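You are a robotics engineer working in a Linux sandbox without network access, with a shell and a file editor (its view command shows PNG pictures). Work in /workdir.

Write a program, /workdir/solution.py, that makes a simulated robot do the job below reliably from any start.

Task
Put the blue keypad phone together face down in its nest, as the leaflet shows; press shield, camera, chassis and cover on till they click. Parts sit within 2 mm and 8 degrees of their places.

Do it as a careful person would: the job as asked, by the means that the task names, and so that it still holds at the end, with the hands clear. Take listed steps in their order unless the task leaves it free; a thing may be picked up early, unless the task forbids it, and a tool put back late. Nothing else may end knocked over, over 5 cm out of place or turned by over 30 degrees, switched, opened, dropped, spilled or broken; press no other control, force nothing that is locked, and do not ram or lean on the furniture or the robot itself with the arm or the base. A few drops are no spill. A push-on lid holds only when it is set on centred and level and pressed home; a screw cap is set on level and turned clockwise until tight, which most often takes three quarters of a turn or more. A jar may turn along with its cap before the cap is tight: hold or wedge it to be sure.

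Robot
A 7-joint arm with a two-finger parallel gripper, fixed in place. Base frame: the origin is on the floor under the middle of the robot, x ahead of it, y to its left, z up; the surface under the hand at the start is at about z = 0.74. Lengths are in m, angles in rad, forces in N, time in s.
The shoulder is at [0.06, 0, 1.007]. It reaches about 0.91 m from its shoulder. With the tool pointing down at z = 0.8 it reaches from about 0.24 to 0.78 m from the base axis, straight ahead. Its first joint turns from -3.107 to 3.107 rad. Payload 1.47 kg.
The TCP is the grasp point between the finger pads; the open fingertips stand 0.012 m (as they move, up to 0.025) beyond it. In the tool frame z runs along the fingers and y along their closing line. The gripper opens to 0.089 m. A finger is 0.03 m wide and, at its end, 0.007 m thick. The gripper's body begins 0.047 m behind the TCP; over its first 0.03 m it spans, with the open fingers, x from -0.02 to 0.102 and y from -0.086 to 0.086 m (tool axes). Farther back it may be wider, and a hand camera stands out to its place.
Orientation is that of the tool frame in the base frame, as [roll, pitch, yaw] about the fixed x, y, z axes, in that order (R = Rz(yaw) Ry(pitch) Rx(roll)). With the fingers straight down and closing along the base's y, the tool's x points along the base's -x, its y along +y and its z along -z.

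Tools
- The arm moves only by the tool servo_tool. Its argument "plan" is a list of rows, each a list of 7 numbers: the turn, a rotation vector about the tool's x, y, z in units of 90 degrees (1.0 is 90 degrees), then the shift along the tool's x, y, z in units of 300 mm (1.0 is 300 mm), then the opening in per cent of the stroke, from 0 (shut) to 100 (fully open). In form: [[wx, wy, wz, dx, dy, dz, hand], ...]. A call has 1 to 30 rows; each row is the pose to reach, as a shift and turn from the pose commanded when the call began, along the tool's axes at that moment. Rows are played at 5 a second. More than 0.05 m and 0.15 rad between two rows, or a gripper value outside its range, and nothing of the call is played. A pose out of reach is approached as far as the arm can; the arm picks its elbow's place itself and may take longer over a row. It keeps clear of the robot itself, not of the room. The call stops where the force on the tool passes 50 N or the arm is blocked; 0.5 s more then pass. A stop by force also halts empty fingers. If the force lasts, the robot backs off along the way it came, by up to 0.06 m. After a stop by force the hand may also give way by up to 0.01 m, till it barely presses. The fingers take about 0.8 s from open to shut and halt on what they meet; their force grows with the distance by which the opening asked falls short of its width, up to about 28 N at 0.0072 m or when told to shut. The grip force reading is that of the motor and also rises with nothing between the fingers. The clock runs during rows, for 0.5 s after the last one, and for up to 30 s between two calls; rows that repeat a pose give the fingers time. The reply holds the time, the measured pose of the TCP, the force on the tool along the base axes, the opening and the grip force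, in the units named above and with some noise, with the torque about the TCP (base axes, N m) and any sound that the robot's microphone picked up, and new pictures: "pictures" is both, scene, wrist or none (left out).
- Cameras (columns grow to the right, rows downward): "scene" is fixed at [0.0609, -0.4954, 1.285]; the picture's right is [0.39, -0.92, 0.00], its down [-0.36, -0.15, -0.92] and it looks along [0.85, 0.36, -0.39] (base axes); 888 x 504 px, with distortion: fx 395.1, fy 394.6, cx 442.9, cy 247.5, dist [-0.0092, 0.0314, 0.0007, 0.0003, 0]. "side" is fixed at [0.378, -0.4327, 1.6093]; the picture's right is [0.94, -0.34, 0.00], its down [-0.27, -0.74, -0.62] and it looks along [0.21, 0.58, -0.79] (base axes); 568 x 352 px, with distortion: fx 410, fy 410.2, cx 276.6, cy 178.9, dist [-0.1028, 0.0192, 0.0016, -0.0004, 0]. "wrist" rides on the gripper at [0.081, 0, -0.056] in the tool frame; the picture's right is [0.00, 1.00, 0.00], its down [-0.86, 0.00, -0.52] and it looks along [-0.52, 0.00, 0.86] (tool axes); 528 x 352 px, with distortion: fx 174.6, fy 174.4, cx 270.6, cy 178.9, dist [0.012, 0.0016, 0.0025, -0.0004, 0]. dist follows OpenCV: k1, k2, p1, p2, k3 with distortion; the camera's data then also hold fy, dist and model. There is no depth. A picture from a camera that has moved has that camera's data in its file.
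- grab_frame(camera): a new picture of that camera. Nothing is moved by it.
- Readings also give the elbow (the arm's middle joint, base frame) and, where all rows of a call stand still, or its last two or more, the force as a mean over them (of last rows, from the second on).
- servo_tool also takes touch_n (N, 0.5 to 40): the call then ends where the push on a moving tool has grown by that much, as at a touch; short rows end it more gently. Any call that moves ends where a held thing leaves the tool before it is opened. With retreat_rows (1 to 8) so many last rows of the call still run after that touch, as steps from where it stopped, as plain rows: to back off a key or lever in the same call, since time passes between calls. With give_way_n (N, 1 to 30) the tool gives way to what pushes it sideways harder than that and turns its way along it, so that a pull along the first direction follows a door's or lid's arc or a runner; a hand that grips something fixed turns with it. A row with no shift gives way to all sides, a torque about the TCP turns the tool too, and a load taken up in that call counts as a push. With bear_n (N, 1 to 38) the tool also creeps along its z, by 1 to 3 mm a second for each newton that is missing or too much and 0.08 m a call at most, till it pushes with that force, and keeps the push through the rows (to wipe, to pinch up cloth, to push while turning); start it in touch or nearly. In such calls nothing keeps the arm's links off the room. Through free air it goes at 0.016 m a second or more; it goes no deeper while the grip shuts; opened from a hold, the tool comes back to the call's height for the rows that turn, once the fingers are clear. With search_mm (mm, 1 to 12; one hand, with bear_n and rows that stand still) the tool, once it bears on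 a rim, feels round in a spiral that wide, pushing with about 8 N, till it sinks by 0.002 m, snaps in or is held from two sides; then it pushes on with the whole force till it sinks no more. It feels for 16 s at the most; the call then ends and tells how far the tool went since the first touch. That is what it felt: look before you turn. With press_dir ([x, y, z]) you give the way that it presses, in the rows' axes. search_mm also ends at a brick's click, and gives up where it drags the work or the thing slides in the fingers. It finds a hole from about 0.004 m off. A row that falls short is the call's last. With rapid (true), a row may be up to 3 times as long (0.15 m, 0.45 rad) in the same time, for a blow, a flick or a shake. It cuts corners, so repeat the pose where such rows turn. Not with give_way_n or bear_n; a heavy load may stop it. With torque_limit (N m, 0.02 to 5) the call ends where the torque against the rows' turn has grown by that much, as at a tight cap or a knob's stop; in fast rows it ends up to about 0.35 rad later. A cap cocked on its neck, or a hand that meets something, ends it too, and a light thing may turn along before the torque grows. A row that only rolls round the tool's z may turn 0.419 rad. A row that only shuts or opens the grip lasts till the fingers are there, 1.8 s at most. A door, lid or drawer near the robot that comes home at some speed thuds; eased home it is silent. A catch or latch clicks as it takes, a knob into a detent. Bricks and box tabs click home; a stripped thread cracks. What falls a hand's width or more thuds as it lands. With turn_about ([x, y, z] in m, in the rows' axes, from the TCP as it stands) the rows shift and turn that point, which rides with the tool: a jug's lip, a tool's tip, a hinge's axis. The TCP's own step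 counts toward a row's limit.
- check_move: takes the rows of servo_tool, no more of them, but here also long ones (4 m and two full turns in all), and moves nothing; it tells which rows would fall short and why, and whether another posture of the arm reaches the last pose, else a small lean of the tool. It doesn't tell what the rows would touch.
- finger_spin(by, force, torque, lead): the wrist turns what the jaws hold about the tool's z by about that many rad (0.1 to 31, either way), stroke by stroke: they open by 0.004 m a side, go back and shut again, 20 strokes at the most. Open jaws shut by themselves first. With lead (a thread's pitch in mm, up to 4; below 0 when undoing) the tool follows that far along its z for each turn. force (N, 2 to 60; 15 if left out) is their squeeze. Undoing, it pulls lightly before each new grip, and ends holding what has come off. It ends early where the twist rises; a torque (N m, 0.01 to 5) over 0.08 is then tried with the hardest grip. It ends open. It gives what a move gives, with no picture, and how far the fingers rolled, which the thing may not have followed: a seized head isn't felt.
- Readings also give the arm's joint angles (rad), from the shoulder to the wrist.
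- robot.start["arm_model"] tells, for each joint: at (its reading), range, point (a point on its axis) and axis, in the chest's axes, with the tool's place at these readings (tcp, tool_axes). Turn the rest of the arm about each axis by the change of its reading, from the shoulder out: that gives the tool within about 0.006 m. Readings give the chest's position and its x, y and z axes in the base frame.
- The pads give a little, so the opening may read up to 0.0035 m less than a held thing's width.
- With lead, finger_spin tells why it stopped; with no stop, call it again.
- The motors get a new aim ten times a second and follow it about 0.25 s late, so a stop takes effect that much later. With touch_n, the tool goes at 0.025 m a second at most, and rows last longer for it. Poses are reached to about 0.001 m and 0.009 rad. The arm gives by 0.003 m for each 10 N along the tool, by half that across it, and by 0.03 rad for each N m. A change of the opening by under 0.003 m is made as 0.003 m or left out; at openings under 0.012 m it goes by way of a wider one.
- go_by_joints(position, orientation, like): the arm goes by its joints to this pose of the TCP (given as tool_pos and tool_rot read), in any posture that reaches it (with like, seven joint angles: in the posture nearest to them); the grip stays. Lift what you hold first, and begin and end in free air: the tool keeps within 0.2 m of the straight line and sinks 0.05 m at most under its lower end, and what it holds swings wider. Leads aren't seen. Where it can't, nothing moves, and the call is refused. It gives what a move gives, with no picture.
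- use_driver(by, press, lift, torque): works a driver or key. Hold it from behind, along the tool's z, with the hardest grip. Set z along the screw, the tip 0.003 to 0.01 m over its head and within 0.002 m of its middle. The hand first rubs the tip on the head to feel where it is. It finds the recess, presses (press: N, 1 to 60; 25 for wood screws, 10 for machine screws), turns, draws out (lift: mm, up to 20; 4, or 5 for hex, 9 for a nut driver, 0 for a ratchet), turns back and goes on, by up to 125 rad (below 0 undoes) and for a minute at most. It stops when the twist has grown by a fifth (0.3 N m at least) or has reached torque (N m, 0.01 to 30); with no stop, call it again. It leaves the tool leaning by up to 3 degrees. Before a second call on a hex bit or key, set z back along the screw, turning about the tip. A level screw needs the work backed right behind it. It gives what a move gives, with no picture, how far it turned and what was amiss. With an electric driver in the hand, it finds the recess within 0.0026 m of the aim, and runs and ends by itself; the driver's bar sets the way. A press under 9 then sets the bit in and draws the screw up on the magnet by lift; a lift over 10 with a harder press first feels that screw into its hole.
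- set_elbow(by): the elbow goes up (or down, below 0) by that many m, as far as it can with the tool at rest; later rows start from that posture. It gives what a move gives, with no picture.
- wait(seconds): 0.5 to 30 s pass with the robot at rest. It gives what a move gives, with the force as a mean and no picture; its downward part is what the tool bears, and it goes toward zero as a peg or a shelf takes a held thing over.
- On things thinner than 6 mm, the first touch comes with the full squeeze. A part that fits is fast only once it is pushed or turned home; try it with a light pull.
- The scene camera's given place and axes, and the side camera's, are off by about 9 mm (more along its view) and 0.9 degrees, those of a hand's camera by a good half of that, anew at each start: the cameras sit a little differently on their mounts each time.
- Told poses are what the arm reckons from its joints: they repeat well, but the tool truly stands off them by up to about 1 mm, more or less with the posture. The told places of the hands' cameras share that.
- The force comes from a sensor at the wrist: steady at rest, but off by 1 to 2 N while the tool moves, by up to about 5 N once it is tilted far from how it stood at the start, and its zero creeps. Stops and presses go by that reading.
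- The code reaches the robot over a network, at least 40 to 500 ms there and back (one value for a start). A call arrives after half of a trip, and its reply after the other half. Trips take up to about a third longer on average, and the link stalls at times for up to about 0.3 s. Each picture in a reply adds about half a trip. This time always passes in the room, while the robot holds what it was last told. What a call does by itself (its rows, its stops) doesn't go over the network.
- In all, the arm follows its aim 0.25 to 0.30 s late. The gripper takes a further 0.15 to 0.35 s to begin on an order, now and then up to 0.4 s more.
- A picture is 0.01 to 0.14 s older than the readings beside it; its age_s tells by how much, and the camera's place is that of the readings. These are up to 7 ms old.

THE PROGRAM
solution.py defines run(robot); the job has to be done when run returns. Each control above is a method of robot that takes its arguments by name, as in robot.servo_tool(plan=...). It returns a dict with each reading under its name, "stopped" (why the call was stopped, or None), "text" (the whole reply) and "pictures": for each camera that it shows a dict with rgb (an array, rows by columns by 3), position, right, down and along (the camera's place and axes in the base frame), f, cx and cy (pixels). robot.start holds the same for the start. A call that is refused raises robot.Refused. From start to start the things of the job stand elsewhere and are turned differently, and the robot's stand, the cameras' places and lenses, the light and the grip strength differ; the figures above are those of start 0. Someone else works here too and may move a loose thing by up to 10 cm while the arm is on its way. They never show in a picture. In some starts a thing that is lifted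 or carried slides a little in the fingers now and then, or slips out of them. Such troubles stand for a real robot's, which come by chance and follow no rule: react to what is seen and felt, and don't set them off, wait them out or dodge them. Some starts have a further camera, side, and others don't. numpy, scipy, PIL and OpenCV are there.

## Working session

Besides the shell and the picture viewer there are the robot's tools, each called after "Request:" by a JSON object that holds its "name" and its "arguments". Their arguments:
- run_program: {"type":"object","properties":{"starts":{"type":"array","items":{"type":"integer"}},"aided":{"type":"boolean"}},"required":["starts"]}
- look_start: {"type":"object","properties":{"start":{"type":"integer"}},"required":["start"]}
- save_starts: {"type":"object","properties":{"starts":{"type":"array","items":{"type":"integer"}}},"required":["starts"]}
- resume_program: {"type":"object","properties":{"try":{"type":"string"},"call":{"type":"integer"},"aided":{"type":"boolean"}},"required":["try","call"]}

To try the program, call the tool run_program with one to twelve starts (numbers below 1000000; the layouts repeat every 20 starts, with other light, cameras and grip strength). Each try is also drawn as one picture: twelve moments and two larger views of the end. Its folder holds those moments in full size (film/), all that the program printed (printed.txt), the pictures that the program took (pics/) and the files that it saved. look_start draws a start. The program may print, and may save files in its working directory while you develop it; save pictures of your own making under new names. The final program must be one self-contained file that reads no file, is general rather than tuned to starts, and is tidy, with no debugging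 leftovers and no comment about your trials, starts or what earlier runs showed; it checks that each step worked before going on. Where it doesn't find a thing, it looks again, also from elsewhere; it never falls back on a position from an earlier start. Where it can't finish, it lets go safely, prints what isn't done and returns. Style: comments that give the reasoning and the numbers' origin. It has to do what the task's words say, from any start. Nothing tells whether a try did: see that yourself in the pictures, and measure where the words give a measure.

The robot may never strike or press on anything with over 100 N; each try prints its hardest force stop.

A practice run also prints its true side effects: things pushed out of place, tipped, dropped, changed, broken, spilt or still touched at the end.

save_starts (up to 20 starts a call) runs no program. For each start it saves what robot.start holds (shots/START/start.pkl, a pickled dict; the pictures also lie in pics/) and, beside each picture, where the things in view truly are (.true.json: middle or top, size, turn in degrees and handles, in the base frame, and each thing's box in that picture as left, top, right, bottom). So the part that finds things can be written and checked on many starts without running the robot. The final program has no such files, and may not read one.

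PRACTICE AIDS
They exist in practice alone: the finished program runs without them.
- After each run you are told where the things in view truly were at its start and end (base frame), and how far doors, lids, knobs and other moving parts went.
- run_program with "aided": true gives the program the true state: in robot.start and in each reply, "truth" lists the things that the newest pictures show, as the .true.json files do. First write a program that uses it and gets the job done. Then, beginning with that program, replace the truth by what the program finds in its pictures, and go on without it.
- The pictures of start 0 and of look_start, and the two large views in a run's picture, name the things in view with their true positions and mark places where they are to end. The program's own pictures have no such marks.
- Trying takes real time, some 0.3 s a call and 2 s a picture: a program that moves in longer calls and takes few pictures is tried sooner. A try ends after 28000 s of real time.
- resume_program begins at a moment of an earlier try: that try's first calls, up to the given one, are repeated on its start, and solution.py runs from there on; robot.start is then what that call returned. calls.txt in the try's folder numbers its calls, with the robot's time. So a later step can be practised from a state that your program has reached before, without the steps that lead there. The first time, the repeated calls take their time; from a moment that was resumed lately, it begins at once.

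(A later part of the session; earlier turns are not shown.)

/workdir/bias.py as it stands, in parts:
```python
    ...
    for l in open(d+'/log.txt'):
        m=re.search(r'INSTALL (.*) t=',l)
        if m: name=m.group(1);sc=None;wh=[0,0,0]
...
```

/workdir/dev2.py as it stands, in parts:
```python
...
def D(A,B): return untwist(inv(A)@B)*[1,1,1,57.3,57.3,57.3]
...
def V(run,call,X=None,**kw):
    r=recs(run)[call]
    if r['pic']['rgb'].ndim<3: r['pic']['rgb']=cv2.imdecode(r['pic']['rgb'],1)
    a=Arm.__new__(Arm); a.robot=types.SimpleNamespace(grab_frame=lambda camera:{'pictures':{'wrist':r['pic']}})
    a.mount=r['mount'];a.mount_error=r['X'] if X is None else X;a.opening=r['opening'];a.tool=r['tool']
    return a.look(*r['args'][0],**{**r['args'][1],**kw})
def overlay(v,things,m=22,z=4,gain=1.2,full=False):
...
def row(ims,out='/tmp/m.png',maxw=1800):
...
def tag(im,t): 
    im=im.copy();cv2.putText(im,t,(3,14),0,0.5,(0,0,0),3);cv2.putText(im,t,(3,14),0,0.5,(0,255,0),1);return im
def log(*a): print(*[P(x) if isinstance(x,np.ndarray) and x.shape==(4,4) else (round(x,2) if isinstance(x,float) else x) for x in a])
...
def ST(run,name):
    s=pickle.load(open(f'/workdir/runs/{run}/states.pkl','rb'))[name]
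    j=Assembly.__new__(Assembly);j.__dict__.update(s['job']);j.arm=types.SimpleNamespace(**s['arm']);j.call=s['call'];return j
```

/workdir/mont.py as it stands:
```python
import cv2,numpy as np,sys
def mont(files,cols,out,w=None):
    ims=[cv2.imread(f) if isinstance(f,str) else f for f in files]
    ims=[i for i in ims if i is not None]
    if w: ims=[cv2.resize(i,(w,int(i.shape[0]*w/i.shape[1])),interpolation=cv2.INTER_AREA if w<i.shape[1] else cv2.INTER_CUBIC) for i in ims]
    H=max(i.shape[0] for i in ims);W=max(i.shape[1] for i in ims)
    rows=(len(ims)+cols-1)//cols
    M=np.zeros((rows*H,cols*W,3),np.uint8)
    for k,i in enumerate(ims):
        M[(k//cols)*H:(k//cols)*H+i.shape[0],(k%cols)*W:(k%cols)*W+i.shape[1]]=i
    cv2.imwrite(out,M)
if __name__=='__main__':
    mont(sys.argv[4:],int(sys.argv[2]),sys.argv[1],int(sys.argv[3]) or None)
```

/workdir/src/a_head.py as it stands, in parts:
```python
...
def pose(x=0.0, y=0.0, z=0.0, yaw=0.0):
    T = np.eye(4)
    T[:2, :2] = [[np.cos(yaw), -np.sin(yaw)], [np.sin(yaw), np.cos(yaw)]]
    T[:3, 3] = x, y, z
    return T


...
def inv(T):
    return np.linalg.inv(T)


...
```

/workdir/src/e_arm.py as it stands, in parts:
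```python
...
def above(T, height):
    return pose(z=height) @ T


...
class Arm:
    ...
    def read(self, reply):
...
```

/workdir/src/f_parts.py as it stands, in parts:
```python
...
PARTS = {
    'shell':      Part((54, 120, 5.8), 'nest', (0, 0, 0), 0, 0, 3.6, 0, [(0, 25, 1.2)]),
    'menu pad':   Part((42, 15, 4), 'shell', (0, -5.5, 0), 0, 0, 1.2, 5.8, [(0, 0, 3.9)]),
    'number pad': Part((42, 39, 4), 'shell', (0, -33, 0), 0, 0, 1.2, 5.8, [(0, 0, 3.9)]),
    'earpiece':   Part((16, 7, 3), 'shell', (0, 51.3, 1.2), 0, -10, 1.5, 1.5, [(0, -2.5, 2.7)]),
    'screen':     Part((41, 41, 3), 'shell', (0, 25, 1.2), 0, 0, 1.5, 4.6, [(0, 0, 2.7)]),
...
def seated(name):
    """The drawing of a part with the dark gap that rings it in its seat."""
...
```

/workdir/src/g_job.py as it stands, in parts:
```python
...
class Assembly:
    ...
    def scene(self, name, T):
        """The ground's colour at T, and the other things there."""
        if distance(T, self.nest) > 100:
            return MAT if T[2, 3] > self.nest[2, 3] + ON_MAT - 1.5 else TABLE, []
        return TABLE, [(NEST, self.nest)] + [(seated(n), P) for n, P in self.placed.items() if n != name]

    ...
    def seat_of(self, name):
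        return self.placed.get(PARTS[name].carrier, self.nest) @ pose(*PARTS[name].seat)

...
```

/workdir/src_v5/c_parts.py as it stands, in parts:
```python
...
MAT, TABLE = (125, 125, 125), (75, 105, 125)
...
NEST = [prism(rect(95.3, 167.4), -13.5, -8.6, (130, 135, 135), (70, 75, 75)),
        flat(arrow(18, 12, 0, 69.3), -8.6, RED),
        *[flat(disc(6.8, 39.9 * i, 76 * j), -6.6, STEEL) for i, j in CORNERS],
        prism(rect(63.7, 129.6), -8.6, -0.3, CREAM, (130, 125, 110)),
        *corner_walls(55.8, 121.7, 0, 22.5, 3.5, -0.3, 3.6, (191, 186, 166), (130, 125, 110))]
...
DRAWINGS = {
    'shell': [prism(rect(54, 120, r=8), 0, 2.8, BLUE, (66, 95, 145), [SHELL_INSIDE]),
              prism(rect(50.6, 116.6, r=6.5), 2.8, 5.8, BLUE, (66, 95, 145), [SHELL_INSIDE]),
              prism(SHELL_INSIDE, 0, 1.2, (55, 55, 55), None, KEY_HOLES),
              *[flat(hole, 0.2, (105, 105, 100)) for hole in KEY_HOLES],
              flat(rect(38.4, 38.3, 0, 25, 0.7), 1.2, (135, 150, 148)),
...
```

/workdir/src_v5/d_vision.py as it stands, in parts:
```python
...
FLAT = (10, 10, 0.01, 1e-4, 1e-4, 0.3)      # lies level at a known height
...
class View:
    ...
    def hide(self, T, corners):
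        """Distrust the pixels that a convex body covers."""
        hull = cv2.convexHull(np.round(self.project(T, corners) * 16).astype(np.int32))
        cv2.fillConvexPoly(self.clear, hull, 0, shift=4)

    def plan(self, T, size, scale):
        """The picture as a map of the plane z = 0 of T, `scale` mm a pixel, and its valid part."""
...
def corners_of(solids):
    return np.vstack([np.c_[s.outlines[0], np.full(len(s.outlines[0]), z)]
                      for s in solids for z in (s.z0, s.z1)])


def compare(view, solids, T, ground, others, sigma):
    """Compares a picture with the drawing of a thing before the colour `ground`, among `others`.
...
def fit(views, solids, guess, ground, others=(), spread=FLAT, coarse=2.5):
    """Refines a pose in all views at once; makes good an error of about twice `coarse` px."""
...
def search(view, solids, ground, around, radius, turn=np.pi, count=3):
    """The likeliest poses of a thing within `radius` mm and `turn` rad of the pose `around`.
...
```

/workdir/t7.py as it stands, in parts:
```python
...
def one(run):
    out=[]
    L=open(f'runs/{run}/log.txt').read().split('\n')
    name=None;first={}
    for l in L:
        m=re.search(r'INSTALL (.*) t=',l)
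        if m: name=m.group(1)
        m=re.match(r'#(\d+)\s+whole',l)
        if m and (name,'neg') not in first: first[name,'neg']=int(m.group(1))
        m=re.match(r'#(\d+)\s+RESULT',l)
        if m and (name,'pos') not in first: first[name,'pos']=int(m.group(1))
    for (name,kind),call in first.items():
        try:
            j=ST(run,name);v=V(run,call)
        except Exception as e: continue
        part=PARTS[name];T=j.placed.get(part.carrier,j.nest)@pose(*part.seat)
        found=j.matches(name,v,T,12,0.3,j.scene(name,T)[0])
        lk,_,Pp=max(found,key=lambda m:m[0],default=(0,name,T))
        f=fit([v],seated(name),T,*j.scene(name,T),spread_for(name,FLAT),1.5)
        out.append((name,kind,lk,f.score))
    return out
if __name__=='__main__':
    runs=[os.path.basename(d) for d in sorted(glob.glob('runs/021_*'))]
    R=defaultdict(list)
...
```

```bash
cd /workdir
cat > t8.py <<'EOF'
from dev2 import *
import re,os,copy
from collections import defaultdict
from multiprocessing import Pool
def one(run):
    out=[];name=None;first={}
    for l in open(f'runs/{run}/log.txt'):
        m=re.search(r'INSTALL (.*) t=',l)
        if m: name=m.group(1)
        m=re.match(r'#(\d+)\s+whole \S+ \S+ \[(.*?)\]',l)
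        if m and name not in first: first[name]=int(m.group(1)),list(map(float,m.group(2).split()))
    for name,(call,w) in first.items():
        j=ST(run,name);v=V(run,call);carrier=PARTS[name].carrier
        shell=j.placed['shell'];W=shell@pose(w[0],w[1],0,np.radians(w[2]))
        j.placed={n:W@inv(shell)@P for n,P in j.placed.items()}
        T=j.placed[carrier];later=list(PARTS)[list(PARTS).index(carrier)+1:]
        for n,P in j.placed.items():
            if n in later: v.hide(P,corners_of(seated(n))*(1,1,1)+np.sign(corners_of(seated(n)))*(0.7,0.7,0))
        f=fit([v],seated(carrier),T,*j.scene(carrier,T),(1,1,1e-3,1e-4,1e-4,0.01),0)
        s=pose(*PARTS[name].seat)
        sd=np.sqrt(np.diag(inv(f.info+np.diag(1/np.square((1,1,1e-3,1e-4,1e-4,0.01))))))[[0,1,5]]*(1,1,57)
        out.append((name,run,*D(T@s,f.pose@s)[[0,1,5]],f.score,*sd))
    return out
if __name__=='__main__':
    runs=[os.path.basename(d) for d in sorted(glob.glob('runs/021_*')+glob.glob('runs/029_*'))]
    R=defaultdict(list)
    with Pool(2) as p:
        for o in p.map(one,runs):
            for r in o: R[r[0]].append(r)
    for n,rs in R.items():
        a=np.array([r[2:] for r in rs]);med=np.median(a,0);sd=1.48*np.median(abs(a-med),0)
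        print('%-11s'%n,'med',med[:3],'sd',sd[:3],'score',a[:,3].min().round(2),'formal',med[4:],[(r[1][-2:],*np.round(r[2:4],1)) for r in rs if abs(np.array(r[2:4])-med[:2]).max()>0.45])
EOF
time python t8.py
```

```text
menu pad    med [-0.01  0.   -0.  ] sd [0.01 0.01 0.01] score 0.62 formal [0.03 0.02 0.05] []
number pad  med [-0.02 -0.08  0.02] sd [0.04 0.09 0.1 ] score 0.57 formal [0.04 0.03 0.07] []
earpiece    med [0.02 0.09 0.01] sd [0.05 0.09 0.08] score 0.66 formal [0.05 0.03 0.07] []
screen      med [0.02 0.2  0.  ] sd [0.03 0.09 0.06] score 0.22 formal [0.04 0.04 0.06] [('71', 0.4, -0.4)]
board       med [ 0.36 -0.11 -0.02] sd [0.25 0.2  0.16] score 0.49 formal [0.08 0.06 0.1 ] [('73', 0.2, 0.9), ('74', 0.4, -0.7)]
camera      med [ 0.  0. -0.] sd [0.06 0.02 0.04] score 0.57 formal [0.03 0.03 0.05] []
shield      med [ 0.02 -0.   -0.01] sd [0.03 0.01 0.02] score 0.68 formal [0.02 0.03 0.05] []
motor       med [ 0.11 -0.   -0.1 ] sd [0.09 0.07 0.1 ] score 0.6 formal [0.03 0.03 0.08] []
torch       med [-0.03 -0.04  0.02] sd [0.12 0.05 0.06] score 0.59 formal [0.03 0.03 0.08] []
SIM         med [ 0.03  0.01 -0.12] sd [0.02 0.01 0.16] score 0.68 formal [0.03 0.03 0.1 ] []
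speaker     med [ 0.03  0.08 -0.26] sd [0.16 0.05 0.13] score 0.5 formal [0.06 0.05 0.12] [('64', -0.4, 0.1)]
chassis     med [ 0.98 -0.02 -0.11] sd [0.85 0.31 0.42] score 0.36 formal [0.1  0.11 0.12] [('62', 1.7, -0.1), ('63', 0.3, -0.1), ('64', 1.6, -0.2), ('71', 1.8, -0.3), ('75', 0.4, 0.4), ('77', 0.4, -0.2), ('63', 1.5, -0.1), ('71', 0.5, 0.9), ('78', 0.1, 0.5), ('83', 0.4, 0.5), ('85', 2.2, 0.4), ('89', 0.5, 0.2)]
battery     med [0.   0.02 0.  ] sd [0.02 0.04 0.02] score 0.52 formal [0.02 0.03 0.06] []
cover       med [-0.01 -0.03 -0.01] sd [0.04 0.06 0.02] score 0.53 formal [0.05 0.04 0.09] []
real	0m52.218s
user	1m38.163s
sys	0m2.019s
```

```bash
cd /workdir && for s in 86 85 83; do sed -n '/INSTALL shell/,/INSTALL earp/p' runs/029_start$s/log.txt | grep -E "INSTALL|whole|RESULT|release" | head -14 | cut -c1-125| sed 's/\[.joint.*//'; done; python - <<'EOF'
from dev2 import *
import re
run='029_start86';name='number pad'
j=ST(run,name)
l=[l for l in open(f'runs/{run}/log.txt') if 'whole' in l and int(l.split()[0][1:])>j.call][0];call=int(l.split()[0][1:]);print(l)
v=V(run,call);T=j.placed['shell'];P_=j.placed['menu pad']
im0=overlay(v,[(seated('shell'),T),(NEST,j.nest),(seated('menu pad'),P_)],z=4)
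v.hide(P_,corners_of(seated('menu pad'))+np.sign(corners_of(seated('menu pad')))*(1,1,0))
print([ (dx,round(compare(v,seated('shell'),T@pose(dx),TABLE,[(NEST,j.nest)],0.7)[2],3)) for dx in np.arange(-1.5,1.6,.25)])
row([im0])
EOF
```

```text
#40 #### INSTALL shell t=80 cpu=41 
#70   before release [453.37 520.71 759.19 -44.91°] 54.00 18.40
#75   RESULT 0.71 [0.01 0.1  0.05] 0.12 TRUE [454, 520] yaw -45.0 tilt 0 z [754, 760]
#81 #### INSTALL menu pad t=190 cpu=42 
#83   whole 0.67 0.36 [-0.13  0.09  0.1 ] in nest [-0.13  0.19  0.15]
#94   before release [449.82 517.00 762.78 -44.51°] 42.00 13.30
#99   whole 0.74 0.37 [ 0.12 -0.03  0.1 ] in nest [-0.01  0.16  0.25]
#99   RESULT 0.92 [-1.33  0.47 -0.55] 1.40 TRUE [449, 518] yaw -45.0 tilt 2 z [754, 760]
#108   whole 0.74 0.38 [ 0.47 -0.52 -0.19] in nest [ 0.46 -0.36  0.06]
#108   RESULT 0.92 [-1.19  0.31 -0.16] 1.21 TRUE [449, 517] yaw -45.0 tilt 2 z [754, 760]
#114 #### INSTALL number pad t=257 cpu=43 
#116   whole 0.69 0.33 [ 0.41  0.06 -0.14] in nest [ 0.87 -0.29 -0.08]
#131   before release [430.46 496.94 763.08 -44.91°] 42.00 12.10
#136   whole 0.79 0.32 [0.38 0.3  0.43] in nest [1.25 0.01 0.34]
#40 #### INSTALL shell t=75 cpu=40 
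#53   before release [639.01 46.67 758.90 -89.89°] 54.00 17.60
#58   RESULT 0.71 [0.14 0.14 0.03] 0.17 TRUE [639, 47] yaw -90.0 tilt 0 z [754, 760]
#64 #### INSTALL menu pad t=150 cpu=41 
#66   whole 0.67 0.33 [-0.08  0.07  0.02] in nest [0.06 0.21 0.05]
#81   before release [633.58 46.79 761.18 -90.00°] 41.90 8.70
#86   whole 0.72 0.32 [-0.16 -0.1   0.07] in nest [-0.1   0.11  0.12]
#86   RESULT 0.90 [-1.04  0.26  0.2 ] 1.07 TRUE [634, 48] yaw -89.0 tilt 2 z [754, 760]
#92 #### INSTALL number pad t=199 cpu=42 
#94   whole 0.68 0.28 [ 0.58 -0.12 -0.37] in nest [ 0.47 -0.01 -0.25]
#112   before release [605.70 46.68 761.71 -90.17°] 41.90 7.70
#117   whole 0.77 0.29 [0.23 0.29 0.51] in nest [0.7  0.27 0.27]
#117   RESULT 0.91 [ 0.42 -0.44 -1.12] 0.85 TRUE [606, 45] yaw -91.0 tilt 2 z [754, 760]
#126   whole 0.73 0.29 [-0.02 -0.24  0.13] in nest [0.69 0.04 0.39]
#40 #### INSTALL shell t=80 cpu=39 
#54   before release [639.45 97.60 759.24 -89.89°] 53.90 17.80
#59   RESULT 0.70 [ 0.24 -0.14 -0.41] 0.67 TRUE [639, 97] yaw -90.0 tilt 0 z [754, 760]
#65 #### INSTALL menu pad t=159 cpu=40 
#67   whole 0.67 0.36 [ 0.17 -0.21  0.14] in nest [ 0.41 -0.35 -0.27]
#80   before release [633.87 97.21 761.84 -90.29°] 41.80 13.10
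#85   whole 0.75 0.35 [ 0.08 -0.05  0.09] in nest [ 0.49 -0.39 -0.18]
#85   RESULT 0.92 [-1.29  0.27  0.59] 1.37 TRUE [633, 98] yaw -89.0 tilt 2 z [754, 760]
#94   whole 0.75 0.36 [-0.03 -0.03  0.16] in nest [ 0.47 -0.42 -0.01]
#94   RESULT 0.91 [-1.21  0.19  0.55] 1.29 TRUE [633, 98] yaw -89.0 tilt 2 z [754, 760]
#103   whole 0.73 0.35 [ 0.17 -0.02  0.12] in nest [ 0.64 -0.44  0.11]
#103   RESULT 0.91 [-1.08  0.11  0.63] 1.17 TRUE [633, 98] yaw -89.0 tilt 2 z [754, 760]
#112   whole 0.74 0.34 [-0.78  0.14 -0.05] in nest [-0.14 -0.3   0.05]
#112   RESULT 0.93 [-0.29  0.18  0.52] 0.37 TRUE [634, 97] yaw -89.0 tilt 0 z [754, 758]
#116   whole 0.69 0.33 [ 0.41  0.06 -0.14] in nest [ 0.87 -0.29 -0.08]

[(-1.5, 0.452), (-1.25, 0.468), (-1.0, 0.5), (-0.75, 0.534), (-0.5, 0.576), (-0.25, 0.602), (0.0, 0.622), (0.25, 0.623), (0.5, 0.578), (0.75, 0.521), (1.0, 0.448), (1.25, 0.39), (1.5, 0.34)]
```

View /tmp/m.png

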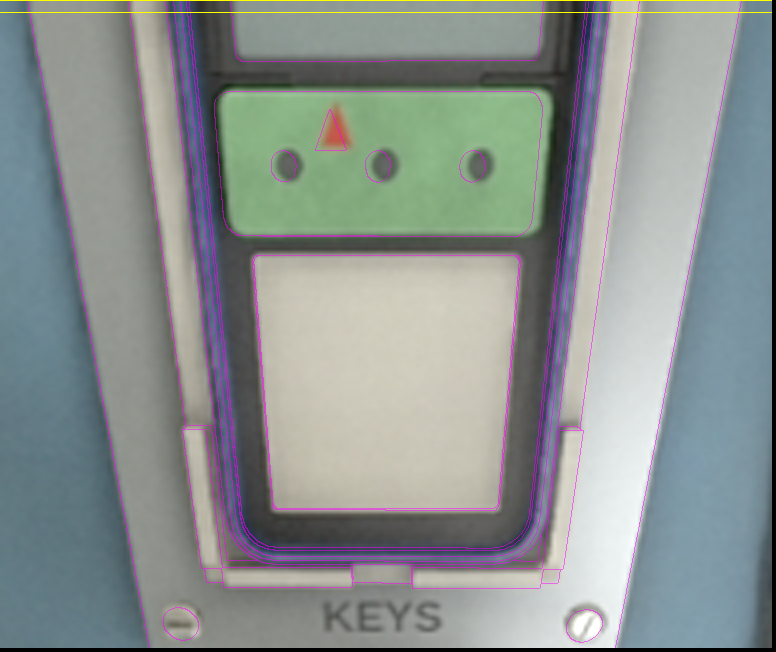

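```bash
cd /workdir && python - <<'EOF'
from dev2 import *
import re,os
acc={}
for d in sorted(glob.glob('runs/021_*')+glob.glob('runs/029_*')):
    run=os.path.basename(d);L=open(d+'/log.txt').read()
    for name,sz in (('earpiece',(26,20)),('camera',(20,20))):
        m=re.search(r'#(\d+) == %s \S+ \[(\S+) (\S+) (\S+) (\S+)°'%name,L)
        if not m: continue
        v=V(run,int(m.group(1)));x,y,z,a=map(float,m.groups()[1:]);T=pose(x,y,z,np.radians(a))
        h=PARTS[name].size[2]
        im=v.plan(T@pose(z=h),sz,0.06)[0];acc.setdefault((name,'pick'),[]).append(im/im.mean())
        m=re.search(r'INSTALL %s.*?#(\d+)\s+score'%name,L,re.S)
        if not m: continue
        v=V(run,int(m.group(1)));j=ST(run,name);S=j.seat_of(name) if name!='camera' else above(j.seat_of(name),1.1)
        f=fit([v],seated(name),S,*j.scene(name,S),FLAT,1.5)
        im=v.plan(f.pose@pose(z=h),sz,0.06)[0];acc.setdefault((name,'seat'),[]).append(im/im.mean())
ims=[]
for (n,k),a in acc.items():
    im=np.mean(a,0);im=(255*np.clip(im/im.max(),0,1)**0.55).astype(np.uint8)[:,:,::-1].copy();H,W=im.shape[:2]
    for s in DRAWINGS[n]:
        o=s.outlines[0]*(1,-1)/0.06+((W-1)/2,(H-1)/2);cv2.polylines(im,[o.round().astype(np.int32)],True,(255,0,255),1)
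    ims.append(tag(im,n+' '+k))
row(ims)
EOF
```

```text
(no output)
```

View /tmp/m.png

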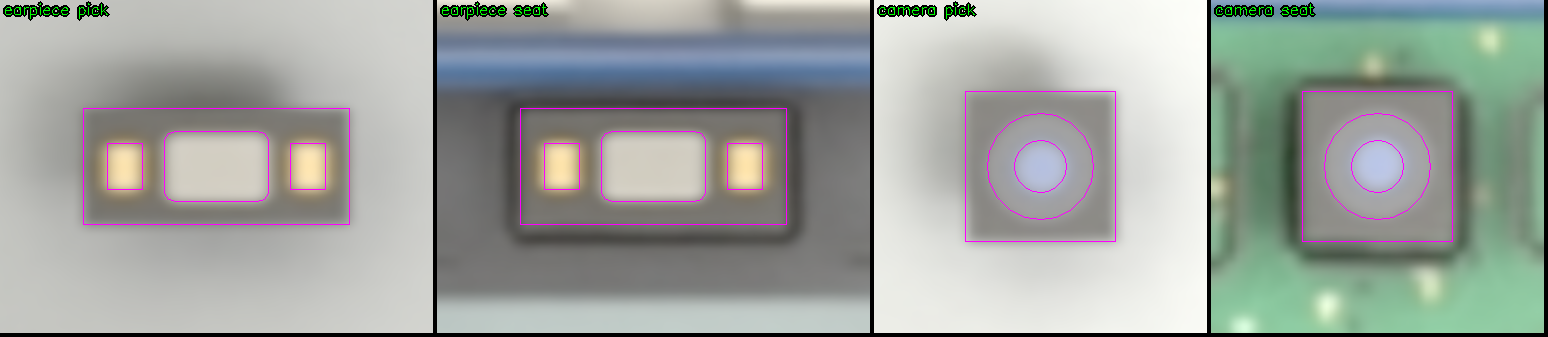

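```bash
cd /workdir && grep -h "DROP" runs/026*/log.txt | awk '{k=$3" "$4; x[k]=x[k]" "sprintf("%.1f",$6); y[k]=y[k]" "sprintf("%.1f",$7); w[k]=w[k]" "sprintf("%.1f",$8)} END{for(k in x) print k," x:"x[k],"  y:"y[k],"  yaw:"w[k]}' | sort | grep -E " (0.60|1.50) " | cut -c1-250
```

```text
SIM 0.60  x: 0.8 0.3 0.0 -0.2 -0.1 -1.7 1.1 0.7 -1.2 -0.1 -0.0 -0.2   y: -1.6 1.5 -0.1 -0.2 0.4 -0.8 -0.2 -0.4 -0.1 -0.2 -0.1 -0.3   yaw: -0.0 -1.1 -0.5 -0.3 0.1 1.0 0.2 -0.6 -0.4 -0.6 -0.2 -0.2
SIM 1.50  x: 0.1 0.2 0.4 -0.2 -0.5 -0.5 -0.1 -0.8 -0.3 -0.0 0.2 -0.1   y: -0.8 1.3 0.7 -0.2 0.5 0.3 1.8 -0.2 -0.3 -0.2 0.8 0.0   yaw: -3.5 -1.4 0.3 -2.6 -0.0 -1.3 0.2 -0.2 -1.3 -0.2 0.0 -1.6
battery 0.60  x: -0.7 0.8 0.6 -0.4 -0.1 0.2 1.0 -0.6 0.1 0.2 -0.2 -0.9   y: -0.1 0.6 0.0 0.0 0.5 0.3 -0.1 0.6 -0.1 0.1 -0.4 -0.2   yaw: -0.2 0.4 -0.9 -0.1 -0.1 -0.6 -0.7 0.4 -0.1 0.5 0.1 -0.1
battery 1.50  x: -0.4 0.0 -0.0 -0.4 -0.2 -0.7 0.1 0.2 1.0 0.2 0.5 0.5   y: -1.3 -1.5 -1.5 0.2 0.2 -0.1 -0.1 0.1 -0.4 -0.5 -0.3 -0.1   yaw: 0.1 -0.2 -0.3 -0.2 -0.2 -0.6 -0.3 -0.1 -0.5 -0.3 -0.3 -0.1
numberpad 0.60  x: -0.1 0.2 1.5 -0.2 -0.1 -0.2 -0.4 -0.2 0.2 -0.3 0.3 0.1   y: -0.0 0.2 0.8 0.6 -0.2 0.0 -0.1 -0.4 -0.1 -0.2 -0.2 -0.0   yaw: -0.8 0.3 0.9 -0.6 -0.2 0.8 -0.6 -0.4 -0.1 0.7 0.1 -0.6
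numberpad 1.50  x: 0.0 -0.5 -0.0 -0.3 -0.6 -0.5 0.1 -0.1 -0.3 -0.1 -0.1 0.1   y: 0.2 0.3 0.5 0.3 0.1 -0.2 0.2 -0.3 -0.4 -0.3 -0.4 -0.1   yaw: 1.0 0.7 0.1 0.9 -0.8 -1.2 -0.2 -0.3 -0.1 -0.0 -0.9 -0.6
screen 0.60  x: 0.1 -0.1 -0.0 0.4 0.5 -0.3 -0.3 -0.0 -0.3 -0.2 -0.3 -0.2 0.6 0.1 -0.3 -0.3 0.7 -0.2 -0.2 0.1 -0.3 0.1 -0.7 -0.4   y: 0.0 -0.5 1.2 0.1 0.5 0.3 -0.1 0.1 0.2 0.2 1.3 0.2 0.1 -0.5 -1.1 0.5 0.5 -0.2 -0.1 0.1 -0.0 -0.1 -0.5 1.2   yaw: -0.5 
screen 1.50  x: 0.0 0.6 -0.1 0.2 0.5 0.2 -0.2 -0.4 -0.2 -0.5 -0.3 -0.4 -0.2 -0.0 -0.4 -0.6 -0.2 -0.0 -0.3 0.2 -0.1 -0.2 0.1 -0.0   y: 0.2 0.5 -0.4 0.2 -0.0 0.2 0.2 0.2 -0.0 0.0 0.1 -0.1 -0.4 0.1 0.2 -0.3 1.2 -0.4 0.3 -0.2 -0.1 0.1 -0.1 -0.3   yaw: -0
shield 0.60  x: 0.3 0.3 0.7 -0.9 -0.4 -0.6 0.1 0.1 0.0 -0.1 -0.7 -0.4   y: 0.9 0.7 0.7 0.2 0.2 0.1 -0.9 -2.2 -0.3 -2.0 -0.0 0.1   yaw: 0.0 -1.2 -0.8 2.9 -0.3 1.5 -0.6 -1.4 -1.1 0.9 -0.4 0.1
shield 1.50  x: 0.3 0.1 0.7 -0.3 -0.6 -0.3 -0.2 -0.4 -0.3 -0.5 0.4 -0.2   y: 0.2 0.1 0.3 0.9 0.3 0.3 0.7 -1.6 0.2 -0.3 -0.4 -0.3   yaw: -0.0 -0.7 -0.5 -1.1 -0.0 1.8 0.1 -0.4 -0.2 -1.3 0.3 -1.8
speaker 0.60  x: -0.8 1.5 1.4 0.4 -0.5 -0.4 -1.9 1.0 -1.0 0.2 0.1 -0.2   y: -1.0 0.3 0.7 1.3 0.4 -0.4 -1.4 -0.3 -1.4 0.5 0.9 -0.2   yaw: -1.2 0.4 -2.5 -1.4 0.2 0.1 1.0 -0.2 1.1 -1.1 -0.0 0.1
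speaker 1.50  x: 0.5 2.3 0.2 0.2 0.5 0.8 -0.8 0.2 0.1 -1.1 2.0 0.1   y: 0.8 0.4 0.5 0.0 0.3 -0.9 0.0 -0.8 -0.6 0.0 -0.3 0.3   yaw: -0.1 0.2 -0.1 0.7 1.0 0.1 0.7 0.1 -2.4 0.4 -0.8 0.1
```

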